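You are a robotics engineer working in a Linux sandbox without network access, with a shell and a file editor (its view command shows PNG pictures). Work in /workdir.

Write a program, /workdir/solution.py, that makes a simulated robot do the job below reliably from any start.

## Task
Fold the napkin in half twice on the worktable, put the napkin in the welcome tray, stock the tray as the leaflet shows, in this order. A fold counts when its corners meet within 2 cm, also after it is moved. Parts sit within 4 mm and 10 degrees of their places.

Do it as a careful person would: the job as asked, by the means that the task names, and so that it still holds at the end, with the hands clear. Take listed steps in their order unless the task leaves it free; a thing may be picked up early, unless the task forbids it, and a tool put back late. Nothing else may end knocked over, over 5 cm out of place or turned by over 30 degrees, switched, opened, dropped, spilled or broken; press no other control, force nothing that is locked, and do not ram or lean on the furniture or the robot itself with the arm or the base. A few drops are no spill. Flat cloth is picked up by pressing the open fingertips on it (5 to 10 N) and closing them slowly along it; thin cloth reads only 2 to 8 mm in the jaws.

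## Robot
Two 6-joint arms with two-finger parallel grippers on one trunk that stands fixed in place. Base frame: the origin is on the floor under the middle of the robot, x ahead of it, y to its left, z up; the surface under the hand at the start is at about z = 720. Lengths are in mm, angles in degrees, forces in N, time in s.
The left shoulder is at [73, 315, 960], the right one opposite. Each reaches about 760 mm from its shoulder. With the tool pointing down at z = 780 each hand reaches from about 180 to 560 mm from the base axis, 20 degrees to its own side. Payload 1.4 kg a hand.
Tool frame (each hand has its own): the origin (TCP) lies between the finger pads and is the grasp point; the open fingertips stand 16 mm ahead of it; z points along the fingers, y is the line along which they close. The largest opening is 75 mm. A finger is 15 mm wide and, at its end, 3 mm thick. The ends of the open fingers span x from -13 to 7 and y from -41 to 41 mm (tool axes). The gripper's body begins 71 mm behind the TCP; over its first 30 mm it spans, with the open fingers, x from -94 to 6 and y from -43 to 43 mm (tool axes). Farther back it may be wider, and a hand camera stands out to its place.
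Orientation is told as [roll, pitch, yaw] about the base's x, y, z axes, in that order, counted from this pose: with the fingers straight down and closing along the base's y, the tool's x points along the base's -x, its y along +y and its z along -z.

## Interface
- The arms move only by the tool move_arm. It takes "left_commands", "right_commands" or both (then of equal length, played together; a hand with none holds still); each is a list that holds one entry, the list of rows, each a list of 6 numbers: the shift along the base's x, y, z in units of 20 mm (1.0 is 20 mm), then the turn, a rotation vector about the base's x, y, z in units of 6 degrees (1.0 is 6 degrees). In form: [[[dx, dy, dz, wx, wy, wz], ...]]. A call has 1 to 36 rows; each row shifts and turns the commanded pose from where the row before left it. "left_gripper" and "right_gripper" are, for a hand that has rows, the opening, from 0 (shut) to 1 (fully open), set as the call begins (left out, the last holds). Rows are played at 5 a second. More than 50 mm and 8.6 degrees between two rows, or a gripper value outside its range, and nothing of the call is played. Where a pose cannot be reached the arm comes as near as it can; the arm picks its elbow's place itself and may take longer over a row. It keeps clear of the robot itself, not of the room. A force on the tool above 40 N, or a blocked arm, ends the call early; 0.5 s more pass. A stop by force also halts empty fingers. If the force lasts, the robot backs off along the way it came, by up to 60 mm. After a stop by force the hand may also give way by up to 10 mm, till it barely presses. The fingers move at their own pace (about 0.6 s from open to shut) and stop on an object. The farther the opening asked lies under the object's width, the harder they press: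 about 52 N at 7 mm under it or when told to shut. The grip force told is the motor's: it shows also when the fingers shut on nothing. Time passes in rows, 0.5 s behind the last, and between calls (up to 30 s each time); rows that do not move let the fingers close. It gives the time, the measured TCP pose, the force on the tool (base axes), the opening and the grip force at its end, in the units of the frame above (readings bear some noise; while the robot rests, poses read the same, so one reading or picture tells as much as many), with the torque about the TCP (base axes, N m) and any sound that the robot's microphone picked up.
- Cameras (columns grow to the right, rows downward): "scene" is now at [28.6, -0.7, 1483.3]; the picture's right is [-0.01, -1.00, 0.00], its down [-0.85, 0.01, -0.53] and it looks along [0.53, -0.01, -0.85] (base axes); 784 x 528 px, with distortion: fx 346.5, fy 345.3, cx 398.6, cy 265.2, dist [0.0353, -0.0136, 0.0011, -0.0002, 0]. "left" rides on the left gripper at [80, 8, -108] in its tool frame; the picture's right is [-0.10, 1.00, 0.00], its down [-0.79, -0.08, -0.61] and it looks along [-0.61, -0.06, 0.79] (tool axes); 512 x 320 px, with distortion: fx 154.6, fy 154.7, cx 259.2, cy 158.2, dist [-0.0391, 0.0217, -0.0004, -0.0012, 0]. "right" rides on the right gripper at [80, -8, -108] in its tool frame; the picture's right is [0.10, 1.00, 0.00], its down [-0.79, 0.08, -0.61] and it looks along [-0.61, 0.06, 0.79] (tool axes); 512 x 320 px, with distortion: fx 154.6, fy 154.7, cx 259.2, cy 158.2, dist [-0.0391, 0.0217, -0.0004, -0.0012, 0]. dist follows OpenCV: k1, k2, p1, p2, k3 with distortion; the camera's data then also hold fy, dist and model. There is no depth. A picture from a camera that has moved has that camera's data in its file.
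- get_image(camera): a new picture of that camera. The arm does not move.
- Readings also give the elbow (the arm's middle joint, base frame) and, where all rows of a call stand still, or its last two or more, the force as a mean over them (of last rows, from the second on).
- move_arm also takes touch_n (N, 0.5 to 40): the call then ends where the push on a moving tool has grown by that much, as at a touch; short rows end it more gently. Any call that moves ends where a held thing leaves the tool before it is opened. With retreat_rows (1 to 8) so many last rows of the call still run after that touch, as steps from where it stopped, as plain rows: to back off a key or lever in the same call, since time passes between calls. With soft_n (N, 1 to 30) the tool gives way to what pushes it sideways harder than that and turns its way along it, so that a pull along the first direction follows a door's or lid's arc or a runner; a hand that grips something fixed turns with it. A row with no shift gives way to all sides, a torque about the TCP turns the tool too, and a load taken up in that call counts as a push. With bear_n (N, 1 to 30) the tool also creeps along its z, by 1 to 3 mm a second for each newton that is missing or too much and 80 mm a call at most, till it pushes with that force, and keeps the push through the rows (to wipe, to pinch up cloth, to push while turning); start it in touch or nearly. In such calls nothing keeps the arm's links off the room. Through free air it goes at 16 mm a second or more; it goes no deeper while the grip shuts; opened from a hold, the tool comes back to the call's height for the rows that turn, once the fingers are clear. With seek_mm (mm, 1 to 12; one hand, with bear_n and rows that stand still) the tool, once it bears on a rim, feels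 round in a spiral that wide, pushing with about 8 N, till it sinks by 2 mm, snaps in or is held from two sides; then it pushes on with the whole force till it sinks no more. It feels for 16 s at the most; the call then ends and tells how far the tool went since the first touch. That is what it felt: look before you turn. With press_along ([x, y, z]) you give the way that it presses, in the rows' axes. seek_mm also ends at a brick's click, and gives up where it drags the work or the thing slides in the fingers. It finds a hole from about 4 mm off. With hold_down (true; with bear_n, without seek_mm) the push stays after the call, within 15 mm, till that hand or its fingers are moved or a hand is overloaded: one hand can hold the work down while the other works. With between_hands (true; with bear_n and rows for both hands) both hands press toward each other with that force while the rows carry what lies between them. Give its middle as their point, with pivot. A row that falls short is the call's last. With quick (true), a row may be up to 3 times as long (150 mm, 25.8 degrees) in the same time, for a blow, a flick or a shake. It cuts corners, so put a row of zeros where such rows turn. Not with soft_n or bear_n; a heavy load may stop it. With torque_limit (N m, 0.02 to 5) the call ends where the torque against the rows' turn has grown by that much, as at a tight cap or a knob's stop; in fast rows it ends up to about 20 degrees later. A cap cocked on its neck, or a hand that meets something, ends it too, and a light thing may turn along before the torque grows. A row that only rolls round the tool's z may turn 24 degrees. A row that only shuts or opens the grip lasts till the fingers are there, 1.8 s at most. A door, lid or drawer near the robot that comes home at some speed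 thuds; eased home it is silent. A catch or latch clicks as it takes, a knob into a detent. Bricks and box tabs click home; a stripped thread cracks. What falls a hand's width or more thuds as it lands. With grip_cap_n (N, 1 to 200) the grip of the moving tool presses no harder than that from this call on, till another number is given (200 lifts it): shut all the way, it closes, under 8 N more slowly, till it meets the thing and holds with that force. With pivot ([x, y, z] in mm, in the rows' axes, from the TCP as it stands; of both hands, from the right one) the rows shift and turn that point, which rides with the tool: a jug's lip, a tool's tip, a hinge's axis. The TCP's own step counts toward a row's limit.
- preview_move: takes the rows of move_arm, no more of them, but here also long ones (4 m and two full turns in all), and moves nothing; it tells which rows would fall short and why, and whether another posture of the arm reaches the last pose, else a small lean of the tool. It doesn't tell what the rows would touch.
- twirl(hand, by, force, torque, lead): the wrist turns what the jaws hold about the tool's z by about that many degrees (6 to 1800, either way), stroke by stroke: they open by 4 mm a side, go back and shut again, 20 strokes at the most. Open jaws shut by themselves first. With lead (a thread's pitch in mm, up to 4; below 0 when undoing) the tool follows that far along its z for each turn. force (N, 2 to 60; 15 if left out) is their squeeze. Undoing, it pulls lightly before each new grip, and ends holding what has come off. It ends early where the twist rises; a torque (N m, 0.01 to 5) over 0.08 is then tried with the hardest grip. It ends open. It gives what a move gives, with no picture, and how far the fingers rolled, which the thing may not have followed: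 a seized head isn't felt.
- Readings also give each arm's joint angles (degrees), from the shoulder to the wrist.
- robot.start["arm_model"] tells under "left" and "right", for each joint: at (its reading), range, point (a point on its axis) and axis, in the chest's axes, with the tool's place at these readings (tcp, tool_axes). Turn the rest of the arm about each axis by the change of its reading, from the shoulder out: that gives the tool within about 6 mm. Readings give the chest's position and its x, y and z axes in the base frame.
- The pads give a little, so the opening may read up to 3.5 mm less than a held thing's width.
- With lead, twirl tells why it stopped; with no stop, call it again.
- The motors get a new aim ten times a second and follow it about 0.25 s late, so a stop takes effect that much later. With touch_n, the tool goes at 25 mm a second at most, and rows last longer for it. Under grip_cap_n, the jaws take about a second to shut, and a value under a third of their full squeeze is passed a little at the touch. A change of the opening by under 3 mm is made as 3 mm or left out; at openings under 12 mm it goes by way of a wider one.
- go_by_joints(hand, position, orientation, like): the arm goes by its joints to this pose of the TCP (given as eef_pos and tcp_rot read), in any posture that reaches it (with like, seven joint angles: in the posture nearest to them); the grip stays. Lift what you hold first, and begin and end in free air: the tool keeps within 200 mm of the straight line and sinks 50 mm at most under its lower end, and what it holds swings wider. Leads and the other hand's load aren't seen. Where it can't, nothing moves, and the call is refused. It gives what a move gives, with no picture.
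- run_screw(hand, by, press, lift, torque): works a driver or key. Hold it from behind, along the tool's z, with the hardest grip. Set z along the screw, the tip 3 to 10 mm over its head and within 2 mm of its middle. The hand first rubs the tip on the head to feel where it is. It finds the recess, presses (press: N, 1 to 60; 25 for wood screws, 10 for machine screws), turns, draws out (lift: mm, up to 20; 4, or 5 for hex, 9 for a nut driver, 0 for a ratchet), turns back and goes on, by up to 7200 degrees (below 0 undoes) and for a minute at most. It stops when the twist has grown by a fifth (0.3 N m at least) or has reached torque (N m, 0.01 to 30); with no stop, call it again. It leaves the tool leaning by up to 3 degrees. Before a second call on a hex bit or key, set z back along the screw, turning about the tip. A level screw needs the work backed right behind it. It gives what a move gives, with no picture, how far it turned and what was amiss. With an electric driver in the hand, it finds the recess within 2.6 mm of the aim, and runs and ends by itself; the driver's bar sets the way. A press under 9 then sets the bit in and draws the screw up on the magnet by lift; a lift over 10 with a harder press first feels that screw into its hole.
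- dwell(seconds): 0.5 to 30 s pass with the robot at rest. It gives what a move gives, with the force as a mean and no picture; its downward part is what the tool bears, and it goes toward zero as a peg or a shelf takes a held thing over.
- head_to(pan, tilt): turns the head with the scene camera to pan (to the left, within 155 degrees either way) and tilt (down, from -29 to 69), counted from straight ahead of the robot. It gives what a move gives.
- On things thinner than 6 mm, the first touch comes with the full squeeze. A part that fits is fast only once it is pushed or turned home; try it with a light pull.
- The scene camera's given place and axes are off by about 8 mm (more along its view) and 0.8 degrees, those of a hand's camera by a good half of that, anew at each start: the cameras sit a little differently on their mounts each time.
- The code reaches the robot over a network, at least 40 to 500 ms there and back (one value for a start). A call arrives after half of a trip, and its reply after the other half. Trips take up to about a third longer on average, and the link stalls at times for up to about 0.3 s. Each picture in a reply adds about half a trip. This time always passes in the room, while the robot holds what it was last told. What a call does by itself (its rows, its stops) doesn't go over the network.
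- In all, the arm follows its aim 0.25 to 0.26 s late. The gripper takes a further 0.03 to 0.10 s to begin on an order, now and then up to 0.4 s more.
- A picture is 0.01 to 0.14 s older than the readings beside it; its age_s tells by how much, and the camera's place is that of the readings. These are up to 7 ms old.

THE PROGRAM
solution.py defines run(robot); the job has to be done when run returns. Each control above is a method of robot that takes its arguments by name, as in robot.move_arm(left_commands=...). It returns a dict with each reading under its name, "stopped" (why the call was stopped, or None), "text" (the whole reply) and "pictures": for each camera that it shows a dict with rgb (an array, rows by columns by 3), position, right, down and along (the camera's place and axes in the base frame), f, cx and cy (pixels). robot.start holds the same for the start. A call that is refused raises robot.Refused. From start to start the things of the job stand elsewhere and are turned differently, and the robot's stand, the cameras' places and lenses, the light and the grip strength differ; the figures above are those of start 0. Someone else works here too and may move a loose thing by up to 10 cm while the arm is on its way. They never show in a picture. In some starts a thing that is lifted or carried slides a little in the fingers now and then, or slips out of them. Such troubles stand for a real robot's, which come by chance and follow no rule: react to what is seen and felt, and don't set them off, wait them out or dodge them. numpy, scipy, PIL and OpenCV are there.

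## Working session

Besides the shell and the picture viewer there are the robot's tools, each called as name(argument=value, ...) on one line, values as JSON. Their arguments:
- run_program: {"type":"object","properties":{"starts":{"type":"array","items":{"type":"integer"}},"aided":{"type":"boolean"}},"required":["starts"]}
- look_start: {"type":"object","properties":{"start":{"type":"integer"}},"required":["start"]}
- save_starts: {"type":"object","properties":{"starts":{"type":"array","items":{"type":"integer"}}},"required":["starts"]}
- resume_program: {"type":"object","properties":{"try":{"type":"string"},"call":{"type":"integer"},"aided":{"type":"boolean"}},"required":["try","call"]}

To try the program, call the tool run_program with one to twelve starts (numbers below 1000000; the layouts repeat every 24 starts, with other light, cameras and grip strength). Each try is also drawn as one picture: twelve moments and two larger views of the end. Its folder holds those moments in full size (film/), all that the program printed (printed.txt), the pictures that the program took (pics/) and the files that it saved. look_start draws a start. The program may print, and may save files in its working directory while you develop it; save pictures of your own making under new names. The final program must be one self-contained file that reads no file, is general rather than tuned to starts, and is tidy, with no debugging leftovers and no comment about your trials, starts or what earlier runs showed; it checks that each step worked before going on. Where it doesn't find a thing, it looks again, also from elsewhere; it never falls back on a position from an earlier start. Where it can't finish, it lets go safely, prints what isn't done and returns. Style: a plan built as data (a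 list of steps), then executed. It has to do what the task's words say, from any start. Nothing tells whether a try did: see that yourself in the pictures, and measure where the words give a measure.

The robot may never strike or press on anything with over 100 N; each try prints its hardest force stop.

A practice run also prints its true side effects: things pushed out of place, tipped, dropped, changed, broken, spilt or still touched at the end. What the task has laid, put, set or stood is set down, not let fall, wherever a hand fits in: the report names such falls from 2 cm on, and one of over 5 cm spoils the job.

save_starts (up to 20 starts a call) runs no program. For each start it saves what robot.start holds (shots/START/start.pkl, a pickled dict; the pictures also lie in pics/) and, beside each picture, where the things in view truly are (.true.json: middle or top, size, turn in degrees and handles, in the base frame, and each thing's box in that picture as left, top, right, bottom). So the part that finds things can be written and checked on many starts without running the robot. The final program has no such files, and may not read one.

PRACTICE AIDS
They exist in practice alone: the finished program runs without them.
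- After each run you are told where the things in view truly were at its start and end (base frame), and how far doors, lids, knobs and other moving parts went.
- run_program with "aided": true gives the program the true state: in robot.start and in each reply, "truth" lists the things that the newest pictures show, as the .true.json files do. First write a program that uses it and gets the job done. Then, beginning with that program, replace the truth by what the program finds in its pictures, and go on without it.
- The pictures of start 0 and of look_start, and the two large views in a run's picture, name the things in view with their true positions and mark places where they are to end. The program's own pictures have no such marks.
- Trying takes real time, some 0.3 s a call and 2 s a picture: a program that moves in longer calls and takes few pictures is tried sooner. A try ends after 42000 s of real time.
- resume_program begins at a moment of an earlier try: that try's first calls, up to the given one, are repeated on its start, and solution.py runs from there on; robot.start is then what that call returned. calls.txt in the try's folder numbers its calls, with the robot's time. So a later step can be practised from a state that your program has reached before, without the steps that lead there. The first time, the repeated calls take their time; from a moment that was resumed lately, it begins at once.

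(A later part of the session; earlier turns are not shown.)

```bash
cd /workdir/dev; cat src/g_cloth.py src/k_hands.py
```

```text
# ---------------------------------------------------------------- seeing the napkin

NAPKIN = 291.5
CHECK = 27.3


@dataclass
class Bend:
    """A convex bend of an outline: its point, the ways along the outline from it, and its angle."""
    point: np.ndarray
    ahead: np.ndarray
    behind: np.ndarray
    angle: float
    index: int

    @property
    def inward(self):
        return heading(bearing(self.ahead) + self.angle / 2)

    @property
    def hold(self):
        """Where to pinch it, and the hand's yaw."""
        inset = np.clip(19 / np.tan(np.radians(self.angle / 2)), 15, 38)
        return self.point + inset * self.inward, bearing(self.inward)


@dataclass
class Cloth:
    """The napkin's outline on the table, counter-clockwise, a point every two millimetres.

    `weave` holds, for each point, four times the direction of the checks beside it as a complex number.
    """
    outline: np.ndarray
    weave: np.ndarray
    mask: np.ndarray
    points: np.ndarray = None
    redness: np.ndarray = None

    def phase(self, point, across):
        """How far a point lies beyond the middle of the nearest red stripe, counted along `across`."""
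        d = self.points - point
        weights = np.exp(-(d @ across / 20) ** 2 / 2 - (d @ np.cross(Z, across) / 25) ** 2 / 2)
        return -np.angle((weights * self.redness) @ np.exp(2j * np.pi * (d @ across) / CHECK)) * CHECK / (2 * np.pi)

    def on_border(self, points, across):
        """The points moved along `across` onto the nearest border between a red and a white stripe."""
        phases = np.array([self.phase(point, across) for point in points])
        border = np.sign(np.sin(2 * np.pi * phases / CHECK).sum()) * CHECK / 4
        return [point + wrap(border - phase, CHECK) * across for point, phase in zip(points, phases)]

    @property
    def area(self):
        return cv2.contourArea(self.outline[:, :2].astype(np.float32))

    @property
    def middle(self):
        m = cv2.moments(self.outline[:, :2].astype(np.float32))
        return np.array([m['m10'] / m['m00'], m['m01'] / m['m00'], TABLE_Z])

    def corners(self):
        """The corners of the four straight sides that fit the outline best: near right, far right, far left, near left."""
        box = cv2.boxPoints(cv2.minAreaRect(self.outline[:, :2].astype(np.float32))).astype(float)
        box = np.c_[box, np.full(4, TABLE_Z)]
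        box = box[np.argsort([bearing(p - box.mean(0)) for p in box])]
        sides, tangents = [], np.roll(self.outline, -2, axis=0) - np.roll(self.outline, 2, axis=0)
        for a, b in zip(box, np.roll(box, -1, axis=0)):
            u = unit(b - a)
            n = np.cross(Z, u)
            s, d = (self.outline - a) @ u, (self.outline - a) @ n
            near = (np.abs(s / norm(b - a) - 0.5) < 0.42) & (d < 0.4 * np.abs((box - a) @ n).max()) & (tangents @ u > 6.5)
            slope, offset = np.polyfit(s[near], d[near], 1) if near.sum() > 5 else (0, 0)
            sides.append((a + offset * n, u + slope * n))
        return np.array([p + u * np.linalg.lstsq(np.c_[u, -v], q - p, rcond=None)[0][0]
                         for (p, u), (q, v) in zip(sides[-1:] + sides[:-1], sides)])

    def sides(self):
        """The lengths of the right, far, left and near side."""
        corners = self.corners()
        return np.linalg.norm(np.roll(corners, -1, axis=0) - corners, axis=1)

    def bluntness(self):
        """How far the outline stays from each corner."""
        return np.linalg.norm(self.corners()[:, None] - self.outline, axis=-1).min(1)

    def bends(self):
        n = 14
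        ahead, behind = (np.roll(self.outline, k, axis=0) - self.outline for k in (-n, n))
        angles = np.degrees(np.arctan2(np.cross(ahead, behind)[:, 2], (ahead * behind).sum(1))) % 360
        bends = []
        for i in np.flatnonzero((angles == ndimage.minimum_filter1d(angles, 2 * n + 1, mode='wrap')) & (angles < 165)):
            sides = [self.outline.take(i + way * np.arange(4, 24), axis=0, mode='wrap') for way in (1, -1)]
            u, v = (unit(side[10:].mean(0) - side[:10].mean(0)) for side in sides)
            along = np.linalg.lstsq(np.c_[u, -v], sides[1].mean(0) - sides[0].mean(0), rcond=None)[0][0]
            tip = sides[0].mean(0) + along * u - self.outline[i]
            bends.append(Bend(self.outline[i] + unit(tip) * min(norm(tip), 6), u, v, (bearing(v) - bearing(u)) % 360, i))
        return [bend for bend in bends if bend.angle < 165]

    def alignment(self, indices, way):
        """How well the checks beside these points of the outline follow a direction, from -1 to 1."""
        return (self.weave.take(indices, mode='wrap') * np.exp(-4j * np.radians(bearing(way)))).real.mean()

    def squareness(self, bend):
        """How much a bend looks like one of the napkin's own corners, from 0 to 1."""
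        steps = np.arange(4, 24)
        aligned = min(self.alignment(bend.index + steps, bend.ahead), self.alignment(bend.index - steps, bend.behind))
        return np.clip(aligned / 0.6, 0, 1) * np.clip((35 - abs(bend.angle - 88)) / 20, 0, 1)

    def hems(self):
        """Stretches of the outline between two bends as (merit, start, end). Long, straight ones along the checks are best."""
        found = []
        for a, b in itertools.permutations(self.bends(), 2):
            chord = b.point - a.point
            part = np.arange(a.index, a.index + (b.index - a.index) % len(self.outline)) % len(self.outline)
            if 110 < norm(chord) < 1.25 * NAPKIN and 2 * len(part) < 1.5 * norm(chord):
                off = np.abs((self.outline[part] - a.point) @ np.cross(Z, unit(chord)))
                merit = norm(chord) * (0.3 + 0.7 * self.alignment(part, chord)) - 2.5 * off.mean()
                merit += sum(50 * self.squareness(bend) - 0.4 * max(bend.angle - 100, 0) for bend in (a, b))
                found.append((merit - 3 * max(norm(chord) - NAPKIN - 14, 0), a, b))
        return sorted(found, key=lambda hem: -hem[0])

    def far_sides(self):
        """For a heap: pairs of bends, far enough apart for two hands, as (merit, right, left). The farthest are best."""
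        return [(2 * (a.point[0] + b.point[0]), a, b) for a, b in itertools.permutations(self.bends(), 2)
                if b.point[1] - a.point[1] > 105]


def find_cloth(view, table, ignored, height=TABLE_Z + 3):
    """The largest patch of red and white checks on the table, outside the `ignored` cells; None if there is none."""
    points = table.points + (height - TABLE_Z) * Z
    uv = view.project(points)
    L = logs(sample(view.rgb.astype(np.float32), uv))
    red, yellow = blur(L[..., 0] - L[..., 1], 0.5), blur(L[..., 1] - L[..., 2], 0.6)
    wood = table.known & view.shows(uv)
    paler = np.median(yellow[wood]) - yellow
    pale = (paler > 0.165) & (L.max(-1) > 3.7) & view.shows(uv) & ~ignored
    checks = shrink(pale & (red > np.median(red[wood]) + 0.3), 1)
    count, labels, stats, _ = cv2.connectedComponentsWithStats(shrink(grow(pale & grow(checks, 15), 1), 2).astype(np.uint8))
    if count < 2 or stats[1:, 4].max() * CELL ** 2 < 6000:
        return None
    core = ndimage.binary_fill_holes(grow(labels == 1 + stats[1:, 4].argmax(), 2) & pale)
    around = grow(core, 12) & ~grow(core, 6) & wood
    white = shrink(core, 1) & (red < local_mean(red, shrink(core, 1), 6))
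    level = local_mean(yellow, around, 8)
    share = (level - yellow) / np.maximum(level - local_mean(yellow, white, 6), 0.1)
    mask = ndimage.binary_fill_holes(shrink(core, 2) | grow(core, 5) & (share > 0.5) & ~ignored)
    mask = grow(shrink(mask, 1), 1)
    fine = cv2.resize(blur(mask, 0.8), None, fx=2, fy=2) > 0.5
    contour = max(cv2.findContours(fine.astype(np.uint8), cv2.RETR_EXTERNAL, cv2.CHAIN_APPROX_NONE)[0], key=len)[:, 0]
    line = table.low + (contour[:, ::-1] - 0.5) * CELL / 2
    line = ndimage.gaussian_filter1d(line, 1.5, axis=0, mode='wrap')
    if cv2.contourArea(line.astype(np.float32), True) < 0:
        line = line[::-1]
    marks = np.r_[0, np.cumsum(np.linalg.norm(np.diff(line, axis=0), axis=1))]
    line = resampled(line, marks, np.arange(0, marks[-1], 2))
    cells = tuple(np.clip((line - table.low) / CELL, 0, np.array(mask.shape) - 1).astype(int).T)
    inner = shrink(mask, 1)
    pattern = (red - local_mean(red, inner, 5)) * inner
    ways, power = np.arange(0, 180, 15), []
    for way in ways:
        phase = points @ heading(way) * 2 * np.pi / CHECK
        power.append(blur(blur(pattern * np.cos(phase), 6) ** 2 + blur(pattern * np.sin(phase), 6) ** 2, 4)[cells])
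    weave = np.exp(4j * np.radians(ways)) @ power / (np.sum(power, axis=0) + 1e-9)
    weave /= np.abs(weave) + 0.15
    return Cloth(np.c_[line, np.full(len(line), TABLE_Z)], weave, mask, table.points[inner], pattern[inner])
# ---------------------------------------------------------------- moving about

# The point of the shut fingers that touches the table.
NIB = np.array([5.0, 0.0, 13.0])
TRAVEL_Z = 880.0
ARM_GAP = 24.0
HEAD_POSES = [(0, 58), (0, 53), (-8, 60), (8, 60)]


def nib_of(pose):
    return pose[0] + pose[1] @ NIB


def by_nib(point, R):
    return point - R @ NIB, R


class Worker:
    """The robot at its table: pictures, and ways through the room."""

    def __init__(self, robot):
        self.body = Body(robot)
        self.left, self.right = self.arms = self.body.arms
        self.head = self.table = self.tray = self.board = self.leaflet = self.cloth = None
        self.wanted, self.loose, self.seated = [], [], {}

    @property
    def parts(self):
        return self.loose + [Part(kind, Tray.seat(self.tray.rack, pocket)) for pocket, kind in self.seated.items()]

    def things(self, but=None):
        return [solid for thing in [self.tray, self.board, self.leaflet] + self.parts if thing is not but for solid in thing.solids()]

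    def solids(self, but=None):
        return furniture(self.table) + self.things(but) if self.tray else []

    def floor(self, points):
        return np.maximum(self.board.floor(points), self.tray.floor(points))

    def covered(self, eye):
        """The cells of the map that the large things hide from a point."""
        return grow(hidden(eye, self.table, [self.tray.hull] + self.board.solids() + self.leaflet.solids()), 3)

    def other(self, arm):
        return self.right if arm is self.left else self.left

    def room(self, arm, q, opening):
        """How far an arm is from the things around it, and all of it but the fingers from the table."""
        middles, radii = arm.shape(q, opening)
        return min(clearance((middles, radii), self.solids()), (middles[:, 2] - radii)[2 * len(FINGER):].min() - TABLE_Z)

    def leaned(self, arm, point, R, margin=7.0, least=-30, room=-1e3, opening=30.0):
        """The pose with the nib at a point, leaned outward from `R` as little as reach and room allow."""
        axis = np.cross(unit(flat(point) - arm.chain.base), Z)
        for lean in sorted(range(least, 90, 5), key=abs):
            pose = by_nib(point, turn(np.radians(lean) * axis) @ R)
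            q = arm.joints(pose, margin=margin)
            if q is not None and (room < 0 or self.room(arm, q, opening) > room):
                return pose
        raise Trouble(f'the {arm.name} hand cannot reach {point.round()}')

    @staticmethod
    def gap(poses, opening):
        """How far hands at these poses are from each other."""
        shapes = [arm.shape(arm.joints(pose, margin=1), opening) for arm, pose in poses.items()]
        return gap_between(*shapes) if len(shapes) > 1 else np.inf

    def raised(self, arm, pose, by):
        for margin, room in ((5.0, 10.0), (3.0, -1e3)):
            with contextlib.suppress(Trouble):
                return self.leaned(arm, nib_of(pose) + by * Z, pose[1], margin, room=room)
        q = arm.joints(pose, -5)
        return arm.to_true(arm.chain.pose(arm.chain.nearest(arm.to_read(shifted(pose, by * Z)), arm.q if q is None else q)))

    def tracks_apart(self, tracks):
        """Whether the arms keep clear of each other when they follow these tracks together."""
        shapes = []
        for arm in self.arms:
            track = tracks.get(arm, np.array([arm.q, arm.q]))
            marks = arm.effort(track, 40)
            shapes.append([arm.shape(q, arm.opening) for q in resampled(track, marks, np.linspace(0, marks[-1], 16))])
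        gaps = [gap_between(*two) for two in zip(*shapes)]
        return min(gaps) > min(ARM_GAP + 12, gaps[0], gaps[-1]) - 4

    def way_over(self, arm, goal, aside):
        """A joint track to a pose, over everything that stands on the table, that comes in from `aside` mm to the arm's side."""
        ends = [arm.pose, goal] + [self.leaned(arm, nib_of(goal) + aside * arm.side * Y, goal[1], 3.0)] * (aside > 0)
        for extra in (0, 40, 80, 130, 180):
            start, end, *beside = [self.raised(arm, pose, max(TRAVEL_Z + extra - nib_of(pose)[2], 0)) for pose in ends]
            over = arm.along_joints(*[arm.joints(pose, margin=1) for pose in (start, *beside, end)])
            if min(clearance(arm.shape(q, FULL_OPENING), self.solids()) for q in over[min(2, len(over) - 1)::2]) > 12:
                break
        down = [arm.joints(blend(end, goal, t), margin=1) for t in (0.5, 1)]
        return arm.along_joints(*over[1:], *[q for q in down if q is not None])

    def part_hands(self):
        """Moves the hands apart, one at a time, where they block each other."""
        for arm, attempt in itertools.product(self.arms, range(3)):
            other, moves = self.other(arm), []
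            for way in map(unit, itertools.product((-1, 0, 1), (0, arm.side), (0, 1))):
                pose = shifted(arm.pose, 35 * way)
                q = arm.joints(pose)
                if q is not None and way.any() and clearance(arm.shape(q, arm.opening), self.solids()) > 3:
                    moves.append((gap_between(arm.shape(q, arm.opening), other.shape(other.q, other.opening)), q))
            for _, q in sorted(moves, key=lambda move: -move[0])[:5]:
                if not self.body.play({arm: arm.along_joints(q)}, pace=15):
                    break

    def travel(self, goals, grips=None):
        try:
            self.go_over(goals, grips)
        except Trouble:
            self.part_hands()
            self.go_over(goals, grips)

    def go_over(self, goals, grips):
        """Takes hands to poses by their joints."""
        low = [arm for arm in goals if nib_of(arm.pose)[2] < TRAVEL_Z - 15]
        if low:
            self.body.move({arm: [self.raised(arm, arm.pose, TRAVEL_Z - nib_of(arm.pose)[2])] for arm in low}, rest=0)
        for aside in (0, 80, 160):
            tracks = {arm: self.way_over(arm, goal, aside) for arm, goal in goals.items()}
            if self.tracks_apart(tracks):
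                return self.body.follow(tracks, pace=40, grips=grips)
            for a, b in itertools.permutations(goals, 2):
                if self.tracks_apart({a: tracks[a]}) and self.tracks_apart({a: tracks[a][[-1, -1]], b: tracks[b]}):
                    for arm in (a, b):
                        self.body.follow({arm: tracks[arm]}, pace=40, grips=grips)
                    return None
        self.body.move({arm: [self.leaned(arm, nib_of(arm.pose) + 120 * arm.side * Y, arm.pose[1], 3.0)] for arm in goals})
        self.body.follow({arm: self.way_over(arm, goal, 160) for arm, goal in goals.items()}, pace=40, grips=grips)

    @staticmethod
    def parking(*arms):
        """The goals that take hands out of the head's view of the table."""
        goals = {arm: (np.array([150, arm.side * 555, 1000.0]), tool(arm.side * 70, 10)) for arm in arms}
        return {arm: goal for arm, goal in goals.items() if norm(goal[0] - arm.pose[0]) > 40}

    def park(self):
        if self.parking(*self.arms):
            self.travel(self.parking(*self.arms))

    def overview(self):
        return self.body.picture('scene').placed(self.head.p, self.head.R)

    def look(self, arm):
        return self.body.look(arm, self.table, self.covered(arm.view_from(arm.pose, arm.camera).p))

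    def survey(self, kinds):
        """Maps the table, finds the things on it, and lets the arms learn where they truly are."""
        self.wanted = list(kinds)
        self.park()
        for pan, tilt in HEAD_POSES:
            try:
                self.body.call('head_to', pan=pan, tilt=tilt)
                self.head, middle = level_on_table(self.body.picture('scene'))
                self.table = TableMap(middle)
                self.table.add(self.head, self.table.known)
                self.find_large_things(self.head)
                break
            except Trouble as trouble:
                complaint = trouble
        else:
            raise complaint
        self.table.known &= ~self.covered(self.head.p)
        self.observe()
        middle = self.cloth.middle if self.cloth else np.r_[self.table.low[0] + 200, 0, 0]
        for back, aside, heights, yaw in ((90, 135, [900], 25), (40, 135, [890], -10), (100, 125, [800, 840, 890], -20)):
            goals = {}
            for arm, z in itertools.product(self.arms, heights):
                if arm not in goals or self.room(arm, arm.joints(goals[arm]), FULL_OPENING) < 25:
                    goals[arm] = self.leaned(arm, at_height(middle + [-back, arm.side * aside, 0], z), tool(-arm.side * yaw))
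            self.travel(goals)
            for arm in self.arms:
                self.look(arm)

    def find_large_things(self, view):
        behind = np.any([np.zeros(view.rgb.shape[:2], bool)] + [part.pixels(view) for part in self.parts], axis=0)
        leaflet = Leaflet.find(Votes(view, self.table), self.table, self.leaflet, behind)
        votes = Votes(view, self.table, ignored=silhouette(view, leaflet.solids()))
        self.leaflet, self.board, self.tray = leaflet, Board.find(votes, self.table, self.board, behind), Tray.find(votes, self.table, self.tray, behind)

    def observe(self):
        """Parks the hands and brings what is known of the things up to date with a head picture."""
        self.park()
        view = self.overview()
        self.find_large_things(view)
        self.table.add(view, self.covered(view.p))
        self.cloth = find_cloth(view, self.table, grow(hidden(view.p, self.table, self.things()), 1))
        ignored = grow(silhouette(view, self.leaflet.solids()), 1)
        for part in self.parts[len(self.loose):]:
            ignored |= grow(part.pixels(view), 1)
        if self.cloth:
            ignored |= grow(cv2.fillPoly(np.zeros(ignored.shape, np.uint8), [np.round(view.project(self.cloth.outline)).astype(np.int32)], 1), 2)
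        felt, known = grow(silhouette(view, self.board.solids()), 1), self.loose
        for mask in (ignored | silhouette(view, [self.tray.hull]), ignored):
            self.loose = find_parts(Votes(view, self.table, 22, mask, felt), self.table, self.floor, self.wanted, known)
            if not self.seated or all(part.score > SURE / 2 for part in self.loose):
                break
        self.cloth = find_cloth(view, self.table, grow(hidden(view.p, self.table, self.things()), 1))
```

```bash
cd /workdir/dev; head -c 29000 src/m_napkin.py
```

```text
# ---------------------------------------------------------------- handling the napkin

HALF = NAPKIN / 2
RIDGE_INSET = 17.0
P = dict(op1=44, f1=8, cap=8, low=14, roll1=20, roll2=20, ahead2=210, fs=10, reach=95, insf=16, insc=14, opf=72, opc=44, ff=20, fc=10, out=0.6)


@dataclass
class Pinch:
    """Where the fingertips meet the cloth, and the hand's yaw, opening and lean there."""
    point: np.ndarray
    yaw: float
    opening: float = 50.0
    lean: float = 0.0
    cost: float = 0.0
    press: float = 8.0
    squeeze: float = 60.0

    @property
    def pose(self):
        return by_nib(self.point, tool(self.yaw, self.lean))


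@dataclass
class Lay:
    """A planned lift of the napkin through the stops of `rise`, and its way down through the points of `slope`.

    A stop gives, for each hand, the point of its nib and its orientation. `across` points from the right hand to the left.
    """
    pinches: dict
    rise: list
    across: np.ndarray
    widest: float
    slope: list
    rolls: tuple = (0,) * 12

    def stop(self, middle, span, roll=0.0):
        return {arm: (middle + arm.side * span / 2 * self.across, turn(np.radians(roll) * Y) @ R) for arm, (_, R) in self.rise[-1].items()}

    def descent(self, span):
        return [self.stop(point, span, roll) for point, roll in zip(self.slope, self.rolls)]


class ClothWork(Worker):
    """Pinching, hanging and laying cloth."""

    grips = ()
    failures = ()

    def see_cloth(self):
        self.observe()
        self.free = ~hidden(1e6 * Z, self.table, self.things()) & ~grow(hidden(1e6 * Z, self.table, [self.tray.hull]), 4)
        return first([self.cloth], 'the napkin is not seen')

    def is_free(self, middle, way, long, wide, spare=4):
        d = (self.table.points[::3, ::3] - middle) @ np.array([way, np.cross(Z, way)]).T
        inside = (np.abs(d) < [long / 2, wide / 2]).all(-1)
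        return (inside & ~self.free[::3, ::3]).sum() < spare

    def pinch_options(self, arm, wish, spread, leans):
        """Pinches like the wished one that an arm can make with both fingertips on the table, each with the arm's shape."""
        options, out = [], bearing(wish.point - arm.chain.base)
        for change, flip in itertools.product(range(-spread, spread + 1, 10), (0, 180)):
            yaw, last = out + wrap(wish.yaw + change + flip - out), None
            for lean in sorted(leans, key=abs) if abs(yaw - out) < (90 if spread > 20 else 130) else []:
                if spread > 20 and last is not None and lean < last + 15:
                    continue
                cost = (change / (5 + spread / 4)) ** 2 + (lean / 35) ** 2 + (lean / 36) ** 6 + (abs(yaw - out) / 100) ** 4
                pinch = replace(wish, yaw=yaw, lean=lean, cost=cost)
                q = arm.joints(shifted(pinch.pose, -8 * Z), margin=9)
                if q is not None and clearance(arm.shape(q, wish.opening), self.solids()) > 5 and self.can_rise(arm, pinch.pose):
                    last = lean
                    options.append((pinch, arm.shape(q, wish.opening)))
        return options

    def can_rise(self, arm, pose):
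        try:
            return all(self.leaned(arm, nib_of(pose) + by * Z, pose[1], 7.0) for by in (70, 170))
        except Trouble:
            return False

    def choose_pinches(self, wishes, spread, leans=range(-25, 41, 5)):
        """The best pinches like the wished ones that the hands can make together."""
        if sum(arm.side * wish.point[1] for arm, wish in wishes.items()) < -40 and len(wishes) > 1:
            return None
        options = [self.pinch_options(arm, wish, spread, leans) for arm, wish in wishes.items()]
        best, least = None, np.inf
        for choice in sorted(itertools.product(*options), key=lambda c: sum(pinch.cost for pinch, _ in c)):
            pinches, shapes = zip(*choice)
            cost = sum(pinch.cost for pinch in pinches)
            if cost > least:
                break
            gap = gap_between(*shapes) if len(shapes) > 1 else np.inf
            cost += 0.2 * max(ARM_GAP + 12 - gap, 0)
            if gap > ARM_GAP and cost < least:
                best, least = dict(zip(wishes, pinches)), cost
        return best

    def holding(self, stop, margins=(11.0,)):
        """Poses for a stop, leaned as reach and room need it."""
        for margin, gap, least in itertools.product(margins, (ARM_GAP + 10, ARM_GAP), (-30, 10, 20, 30, 40)):
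            try:
                poses = {arm: self.leaned(arm, point, R, margin, least, margin, 4.0) for arm, (point, R) in stop.items()}
            except Trouble:
                continue
            if self.gap(poses, 5) > gap - 11 + margin:
                return poses
        raise Trouble('the hands cannot hold the napkin there')

    def carry(self, stops, **options):
        poses = [self.holding(stop, (11.0, 7.0, 3.0)) for stop in stops]
        self.body.move({arm: [p[arm] for p in poses] for arm in stops[0]}, **options)

    def approach(self, pinches):
        """Brings open fingertips to just above the cloth. Returns the poses in which they will touch it."""
        self.travel({arm: self.raised(arm, pinch.pose, 70) for arm, pinch in pinches.items()},
                    {arm: pinch.opening for arm, pinch in pinches.items()})
        for arm in pinches:
            self.look(arm)
        poses = {arm: self.leaned(arm, pinch.point, pinch.pose[1], 6.0) for arm, pinch in pinches.items()}
        hover = {arm: shifted(pose, 12 * Z) for arm, pose in poses.items()}
        self.body.move({arm: [pose] for arm, pose in hover.items()}, pace=18)
        self.body.settle(hover, within=1.2, rounds=3, degrees=1.0)
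        return poses

    def pinch(self, pinches, lift=25.0):
        """Presses open fingertips on the cloth, shuts them and lifts. A light press takes the upper layer, a firm one all."""
        poses, like = self.approach(pinches), next(iter(pinches.values()))
        self.body.move({arm: [shifted(pose, -2 * Z)] for arm, pose in poses.items()}, pace=8, rest=3, push={arm: -pinch.press * (Z + P['out'] * flat(poses[arm][1][:, 2])) for arm, pinch in pinches.items()}, pressing=True)
        HOOK('pressed', poses)
        for _ in range(2):
            if not self.body.grip({arm: 0 for arm in poses}, rows=int(4 + max(arm.opening for arm in poses) / 6), grip_cap_n=like.squeeze)['stopped']:
                break
        HOOK('shut')
        self.body.move({arm: [self.raised(arm, pose, lift)] for arm, pose in poses.items()}, pace=15)
        HOOK('lifted')
        self.check_held(poses)

    @staticmethod
    def holds_cloth(arm):
        return 0.3 < arm.opening < 24 and arm.squeeze > 1

    def check_held(self, arms):
        if not all(map(self.holds_cloth, arms)):
            raise Trouble('the napkin is not in the fingers')

    def let_go(self, arms, opening=30):
        if arms:
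            self.grips = [nib_of(arm.pose) for arm in arms]
            self.body.grip({arm: max(opening, arm.opening) for arm in arms}, rows=3)
            self.body.move({arm: [self.raised(arm, arm.pose, 35), self.raised(arm, shifted(arm.pose, 20 * arm.side * Y), 70)]
                            for arm in arms}, pace=20, rest=0)

    def stretch(self, lay):
        """Moves the hands apart till the cloth between them is taut. Returns how far apart they are."""
        def span():
            return (nib_of(self.left.pose) - nib_of(self.right.pose)) @ lay.across

        top = np.mean([point for point, _ in lay.rise[-1].values()], axis=0)
        while span() < lay.widest - 6:
            before, step = span(), min(lay.widest / 8, lay.widest - span())
            self.carry([lay.stop(top, before + step)], pace=10, pressing=True)
            self.check_held(self.arms)
            if span() < before + 0.5 * step:
                break
        return span()

    def plan_lay(self, pinches, slope, across, widest=0.0, follow=None, rolls=(0,) * 12):
        """How to lift the napkin and draw it down a slope, with the hands abreast along `across`.

        The hands turn by the share `follow` of the cloth's turn; without it they turn as suits their reach.
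        """
        middle = np.mean([pinch.point for pinch in pinches.values()], axis=0)
        top = at_height((middle + slope[0]) / 2, slope[0][2])
        line = sum(arm.side * (pinch.point - middle) for arm, pinch in pinches.items())
        spin = wrap(bearing(across) - bearing(line)) if widest else 0.0
        span = widest and np.clip(0.95 * norm(line), min(160, widest - 8), widest - 8)
        for share in (follow,) if follow else (1.0, 0.6, 0.2):
            rise = [{} for _ in range(4)]
            for arm, pinch in pinches.items():
                yaw, lean = pinch.yaw + share * spin, pinch.lean
                if not follow:
                    yaw, lean = -arm.side * share * np.clip(-arm.side * (pinch.yaw + spin), -35, 110), 0
                for stop, t, up in zip(rise, (0.1, 0.4, 0.7, 1), (0.45, 0.75, 0.9, 1)):
                    aside = arm.side * (norm(line) + t * (span - norm(line))) / 2 * heading(bearing(line) + t * spin)
                    stop[arm] = (middle + (top - middle) * [t, t, up] + aside,
                                 tool(pinch.yaw + t * (yaw - pinch.yaw), pinch.lean + t * (lean - pinch.lean)))
            lay = Lay(pinches, rise, heading(bearing(line) + spin), widest, slope, rolls)
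            try:
                for stop in [stop for apart in {span, widest} for stop in lay.descent(apart)[::-1] + [lay.stop(top, apart)]] + rise:
                    self.holding(stop)
                for a, b in itertools.pairwise(lay.descent(span)):
                    self.holding({arm: blend(a[arm], b[arm], 0.5) for arm in a}, (7.0,))
                return lay
            except Trouble:
                continue
        return None

    def lay(self, lay):
        """Takes hold of the napkin, hangs it and lays it down again."""
        HOOK('plan', lay.pinches)
        arms = list(lay.pinches)
        try:
            self.pinch(lay.pinches)
            self.carry(lay.rise, pace=28)
            self.check_held(arms)
            span = self.stretch(lay) - lay.widest / 80 if lay.widest else 0
            self.carry(lay.descent(span)[:1], pace=22, rest=3, loaded=True)
            self.check_held(arms)
            HOOK('hang')
            self.carry(lay.descent(span)[1:], pace=18, loaded=True)
            HOOK('down')
            self.failures = ()
        except Trouble:
            self.failures += (lay.pinches,)
            self.sink([arm for arm in arms if self.holds_cloth(arm)])
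            raise
        finally:
            self.let_go([arm for arm in arms if arm.opening < 20 or nib_of(arm.pose)[2] < TABLE_Z + 40])

    def sink(self, arms):
        """Takes hands that still hold cloth down to the middle of the free table, if they can get there."""
        try:
            if arms and max(nib_of(arm.pose)[2] for arm in arms) > TABLE_Z + 45:
                place, middle = self.free_places()[0], np.mean([nib_of(arm.pose) for arm in arms], axis=0)
                self.carry([{arm: (at_height(place + nib_of(arm.pose) - middle, z), arm.pose[1]) for arm in arms}
                            for z in (middle[2], TABLE_Z + 20)], pace=25, loaded=True)
        except Trouble:
            pass

    def free_places(self):
        """Middles of free patches of table for the open napkin, the roomiest and handiest first."""
        wish, found = np.array([self.table.low[0] + 168, 0, TABLE_Z]), []
        taken = np.pad(~self.free, 1, constant_values=True).astype(np.float32)
        for spare in (120, 100, 80, 60, 40, 20, 0, -20, -40):
            cells = ((NAPKIN + np.array([spare, min(spare, 30)])) / CELL).astype(int)
            blocked = cv2.boxFilter(taken, -1, tuple(cells), normalize=False, borderType=cv2.BORDER_REPLICATE)[1:-1, 1:-1]
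            places = self.table.points[blocked < 25]
            if len(places):
                cost = np.linalg.norm((places - wish) * [3, 1, 1], axis=1) - spare - min(spare, 40)
                found.append((cost.min(), places[cost.argmin()]))
        if not found:
            raise Trouble('there is no room for the napkin on the table')
        return [place for _, place in sorted(found, key=lambda f: f[0])]


class NapkinWork(ClothWork):
    """Spreading and folding the napkin."""

    def long_slope(self, end, way, length):
        """A slope that starts as far back as there is room."""
        room = end[0] - max(self.table.low[0] - 45, 185) if way[0] > 0 else self.table.low[0] + 345 - end[0]
        start = end - way * min(room / abs(way[0]), 1.4 * length)
        return [start + (length + 60) * Z, start + (length + 15) * Z, (start + end) / 2 + (length / 2 + 10) * Z, end + 5 * Z]

    def was_held(self, bend):
        return any(norm(flat(bend.point - grip)) < 80 for grip in self.grips)

    def two_hand_spreads(self, cloth):
        """Lays that take the napkin by the ends of a hem and draw it out with that hem in front."""
        choices = []
        for merit, start, end in cloth.hems()[:8] if cloth.area > 0.3 * NAPKIN ** 2 else cloth.far_sides():
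            if min(start.hold[0][0], end.hold[0][0]) > self.table.low[0] + 15:
                merit -= 250 * (self.was_held(start) and self.was_held(end))
                for side, bends in ((1, (end, start)), (-1, (start, end))):
                    spin = abs(wrap(90 * side - bearing(end.point - start.point)))
                    if spin < 125:
                        choices.append((merit - np.interp(cloth.area / NAPKIN ** 2, [0.5, 0.8], [0.2, 1.2]) * spin - 10 * side, side, bends))
        for _, side, bends in sorted(choices, key=lambda choice: -choice[0])[:14]:
            wishes = {arm: Pinch(*bend.hold) for arm, bend in zip(self.arms, bends)}
            pinches = self.is_new(wishes) and self.choose_pinches(wishes, 80)
            for place in self.free_places()[:3] if pinches else []:
                end = place + side * (HALF - 8) * X
                if side > 0 and self.dips()[0] > 0:
                    yield self.plan_lay(pinches, self.over_edge(end, NAPKIN - 14, 130), Y, NAPKIN - 8)
                yield self.plan_lay(pinches, self.long_slope(end, side * X, NAPKIN - 14), Y, NAPKIN - 8)

    def is_new(self, wishes):
        """Whether these pinches differ from those that have failed since the napkin last moved."""
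        return not any(failed.keys() == wishes.keys() and all(norm(failed[arm].point - wish.point) < 12 for arm, wish in wishes.items())
                       for failed in self.failures)

    def one_hand_spreads(self, cloth):
        """Lays that take the napkin by a sharp tip and draw it out along the diagonal."""
        bends = [bend for bend in cloth.bends() if bend.hold[0][0] > self.table.low[0] + 15]
        for bend in sorted(bends, key=lambda bend: bend.angle - 60 * cloth.squareness(bend) + 80 * self.was_held(bend))[:4]:
            for arm in sorted(self.arms, key=lambda arm: -arm.side * bend.point[1]):
                wishes = {arm: Pinch(*bend.hold)}
                pinches = self.is_new(wishes) and self.choose_pinches(wishes, 80)
                way = heading(45 * arm.side)
                for place in self.free_places()[:3] if pinches else []:
                    yield self.plan_lay(pinches, self.long_slope(place + 160 * way, way, 1.15 * NAPKIN), Y)

    def spread_once(self, cloth, one_hand=False):
        """Takes some of the folds out of the napkin by hanging it."""
        two, one = self.two_hand_spreads(cloth), self.one_hand_spreads(cloth)
        self.lay(first(itertools.chain(one, two) if one_hand else itertools.chain(two, one), 'the napkin offers no place to take it by'))

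    def in_order(self, cloth):
        """The napkin's corners, counter-clockwise, with the side that was last held between the second and the third."""
        corners = cloth.corners()
        k = np.linalg.norm((corners + np.roll(corners, -1, axis=0)) / 2 - np.mean(self.grips, axis=0), axis=1).argmin()
        return np.roll(corners, 1 - k, axis=0)

    def lies_open(self, cloth):
        a, b, c, d = self.in_order(cloth)
        return (cloth.area > 0.9 * NAPKIN ** 2 and abs(norm(a - d) - NAPKIN) < 10 and min(norm(b - a), norm(c - d)) > NAPKIN - 22
                and abs(unit(b - a + c - d)[0]) > 0.85)

    def over_edge(self, end, hanging, dip):
        """The way for hanging cloth down in front of the table and then over the edge, which strokes it flat."""
        near = self.table.low[0]
        x = max(near - 55, 204)
        return [np.array([x, end[1], TABLE_Z + z]) for x, z in
                ((x, hanging + 45), (x, hanging - dip), (near + 25, 0.6 * (hanging - dip)), (end[0] - 40, 16), (end[0], 6))]

    def dips(self):
        """How far hanging cloth may be let down in front of the table."""
        return (60, -15) if self.table.low[0] > 245 else (-15,)

    def abreast(self, wishes, leans):
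        return self.choose_pinches(dict(zip(self.arms, sorted(wishes, key=lambda wish: -wish.point[1]))), 0, leans)

    def lanes(self, wide, long):
        """Middles of free lanes from the table's near edge: roomy ones near the robot's middle first."""
        x, found = self.table.low[0] + long / 2 + 8, []
        for spare, y in itertools.product((60, 30, 10, -10), sorted(range(-220, 221, 5), key=abs)):
            if all(abs(y - other) >= 20 for other in found) and self.is_free(np.array([x, y, TABLE_Z]), X, long, wide + spare):
                found.append(y)
        return found

    def folds(self, pinches, wide, ahead, roll):
        """Lays that take cloth by its middle line, so that its halves hang side by side."""
        for dip, y, far in itertools.product(self.dips(), self.lanes(wide, ahead), (ahead, 175)) if pinches else ():
            way = self.over_edge(np.array([self.table.low[0] + far, y, TABLE_Z]), HALF - 10, dip)
            widest = norm(pinches[self.left].point - pinches[self.right].point) + 10
            for rolls in ((0, 0, 0, roll, roll), (30, 35, 30, roll, roll), (30, 35, 30, 20, 20)):
                yield self.plan_lay(pinches, way, Y, widest, 1.0, rolls)

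    def swivels(self, middle, closed):
        """Ways for both hands to turn the strip under their fingertips, so that one end points at the robot."""
        choices = []
        for angle, way, x, y in itertools.product((60, 75, 90), (1, -1), range(165, 211, 15), range(-140, 141, 20)):
            place, spin = np.array([self.table.low[0] + x, y, TABLE_Z]), wrap(way * angle - bearing(closed))
            choices.append((norm(place - middle) + 3 * (90 - angle) + 0.5 * abs(spin) + 0.5 * abs(y) + x, place, spin, way))
        for spare, (_, place, spin, way) in itertools.product((12, -10, -30), sorted(choices, key=lambda choice: choice[0])):
            stops = [(middle + t * (place - middle), bearing(closed) + t * spin) for t in np.linspace(0, 1, 7)]
            stops[-1] = place, stops[-1][1] + 5 * np.sign(spin)
            if all(self.is_free(point, heading(yaw), HALF + spare, NAPKIN + spare) for point, yaw in stops[:1:-1]):
                across = HALF / 2 * heading(bearing(closed) + spin)
                if self.abreast(self.across_strip(place + across, place - across), range(20, 46, 5)):
                    yield self.presses(stops)

    def presses(self, stops):
        """The hands' ways for moving the strip through stops of its middle and its heading."""
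        ways = {}
        for arm in self.arms:
            points = [point + arm.side * (P['reach'] + 0.5 * k) * heading(yaw + 90) for k, (point, yaw) in enumerate(stops)]
            start = bearing(points[3] - arm.chain.base) - stops[3][1]
            for lean in (0, 10, 20, 30, 40):
                way = [Pinch(point, start + yaw, 20, lean) for point, (_, yaw) in zip(points, stops)]
                if all(self.can_press(arm, pinch) for pinch in way[::-1]):
                    ways[arm] = way
                    break
            else:
                return None
        apart = all(self.gap({arm: way[k].pose for arm, way in ways.items()}, 20) > ARM_GAP for k in range(len(stops)))
        return ways if apart else None

    def can_press(self, arm, pinch):
        q = arm.joints(shifted(pinch.pose, -8 * Z), margin=9)
        return q is not None and clearance(arm.shape(q, pinch.opening), self.solids()) > 5

    def swivel(self, cloth):
        a, b, c, d = self.in_order(cloth)
        ways = first(self.swivels(cloth.middle, np.cross(unit(c - b + d - a), Z)), 'there is no room to turn the napkin')
        HOOK('plan', {arm: way[0] for arm, way in ways.items()})
        poses = self.approach({arm: way[0] for arm, way in ways.items()})
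        self.body.move({arm: [pose] for arm, pose in poses.items()}, pace=8, rest=3, push={arm: -P['fs'] * Z for arm in ways}, pressing=True)
        self.body.move({arm: [pinch.pose for pinch in way[1:]] for arm, way in ways.items()}, pace=14, bear=-P['fs'] * Z)
        self.let_go(self.arms, 20)
        way = ways[self.left]
        self.grips = [np.mean(self.grips, axis=0) + turn(np.radians(way[-1].yaw - way[0].yaw) * Z) @ ((b + c) / 2 - cloth.middle)]

    def fold_once(self, cloth):
        a, b, c, d = self.in_order(cloth)
        ends = cloth.on_border([a + HALF * unit(b - a), d + HALF * unit(c - d)], unit(b - a + c - d))
        HOOK('ends', ends)
        along = unit(ends[1] - ends[0])
        wishes = [Pinch(end + RIDGE_INSET * way, bearing(along), P['op1'], press=P['f1']) for end, way in zip(ends, (along, -along))]
        lays = (self.folds(self.abreast(wishes, range(least, 41, 5)), NAPKIN, 235, P['roll1']) for least in (10, 20, -25))
        self.lay(first(itertools.chain.from_iterable(lays), 'there is no room to fold the napkin'))

    @staticmethod
    def across_strip(closed, free):
        """Pinches that raise both layers of the strip between a point of its closed edge and one of its hems."""
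        across = unit(free - closed)
        return [Pinch(closed + P['insc'] * across, bearing(across), P['opc'], press=P['fc']),
                Pinch(free - P['insf'] * across, bearing(across), P['opf'], press=P['ff'])]

    def fold_again(self, cloth):
        a, b, c, d = self.in_order(cloth)
        closed, free = cloth.on_border([(b + c) / 2, (a + d) / 2], unit(c - b + d - a))
        HOOK('note', ('snap', [round(norm(p - q), 1) for p, q in zip((closed, free), [(b + c) / 2, (a + d) / 2])]))
        pinches = self.abreast(self.across_strip(closed, free), range(20, 46, 5))
        self.lay(first(self.folds(pinches, HALF, P['ahead2'], P['roll2']), 'there is no room to fold the napkin again'))

    def unfold_strip(self, cloth):
        """Takes the upper layer by its hem and draws the napkin out again."""
        a, b, c, d = self.in_order(cloth)
        inward = unit(b - a + c - d)
        for ends in sorted([(a, d), (d, a)], key=lambda ends: -ends[0][1]):
            along = unit(ends[1] - ends[0])
            side = np.sign(np.cross(along, inward)[2]) * -1
            pinches = self.choose_pinches({arm: Pinch(end + 24 * way + 28 * inward, bearing(along), 36)
                                           for arm, end, way in zip(self.arms, ends, (along, -along))}, 20)
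            for place in self.free_places()[:3] if pinches else []:
                yield self.plan_lay(pinches, self.long_slope(place + side * (HALF - 8) * X, side * X, NAPKIN - 14), Y, NAPKIN - 8)

    def unfold_by(self, point):
        """Takes the upper layer at a point and hangs the napkin from there."""
        for arm in sorted(self.arms, key=lambda arm: -arm.side * point[1]):
            pinches = self.choose_pinches({arm: Pinch(point, 0, 34)}, 80)
            way = heading(45 * arm.side)
            for place in self.free_places()[:3] if pinches else []:
                yield self.plan_lay(pinches, self.long_slope(place + 160 * way, way, 1.2 * NAPKIN), Y)

    def drag_way(self, pinch, middle, tray, way):
        """The stops that draw the folded napkin over the rim, so that it enters the tray along `way`."""
        start, end = pinch.point, tray.bed + 52 * way
        knee = tray.bed - min(190, 0.6 * norm(flat(tray.bed - start))) * way
        t = np.linspace(0, 1, 60)[:, None]
        curve = (1 - t) ** 3 * start + 3 * t * (1 - t) * knee + t ** 3 * end
        marks = np.r_[0, np.cumsum(np.linalg.norm(np.diff(curve, axis=0), axis=1))]
        stops, behind, yaw = [], middle, pinch.yaw
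        for last, point in itertools.pairwise(resampled(curve, marks, np.linspace(0, marks[-1], int(marks[-1] / 30) + 2))):
            yaw += wrap(bearing(point - behind) - bearing(last - behind))
            behind = point - unit(flat(point - behind)) * 1.3 * norm(start - middle)
            near = Solid(tray.centre, tray.axes, np.r_[TRAY_HALF, 50]).distance(point)
            stops.append((at_height(point, np.interp(near, [25, 90], [RIM_Z + 14, TABLE_Z + P['low']])), yaw))
        return stops + [(at_height(end + 6 * way, BED_Z + 8), yaw)]

    def put_in_tray(self, cloth, tray):
        """Takes the folded napkin by the middle of its last fold and draws it into the tray."""
        arm, (a, b, c, d) = self.right, self.in_order(cloth)
        along = unit(c - b)
        inward = np.cross(Z, along)
        wish = Pinch((b + c) / 2 + 8 * inward, bearing(along), 48, press=12, squeeze=P['cap'])
        choices = []
        for (pinch, _), k in itertools.product(self.pinch_options(arm, wish, 10, range(0, 41, 5)), range(4)):
            way = heading(tray.yaw + 90 * k)
            veer = abs(wrap(bearing(way) - bearing(tray.bed - pinch.point)))
            if veer < 75:
                choices.append((pinch.cost + (veer / 40) ** 2 + (wrap(bearing(way) - bearing(-inward)) / 70) ** 2, pinch, way))
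        for _, pinch, way in sorted(choices, key=lambda choice: choice[0]):
            stops = self.drag_way(pinch, cloth.middle, tray, way)
            for follow, roll in itertools.product((1.0, 0.7), (20, 0)):
                plan = [{arm: (point, turn(np.radians(roll) * max(0, (i + 4 - len(stops)) / 3) * np.cross(Z, way))
                               @ tool(pinch.yaw + follow * (yaw - pinch.yaw), pinch.lean * max(1 - i / 4, 0)))}
                        for i, (point, yaw) in enumerate(stops)]
                try:
                    for stop in plan:
                        self.holding(stop, (7.0,))
                except Trouble:
                    continue
                HOOK('plan', {arm: pinch})
                HOOK('note', ('drag', round(bearing(way)), follow, roll, round(stops[-1][1] - pinch.yaw)))
                try:
                    self.pinch({arm: pinch}, P['low'])
                    self.carry(plan[:len(plan) // 3], pace=14, loaded=True)
                    HOOK('hang')
                    self.carry(plan[len(plan) // 3:], pace=14, loaded=True)
                    HOOK('down')
                finally:
                    self.let_go([arm], 26)
                return
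        raise Trouble('the tray is out of reach')

HOOK=lambda *a: None
```

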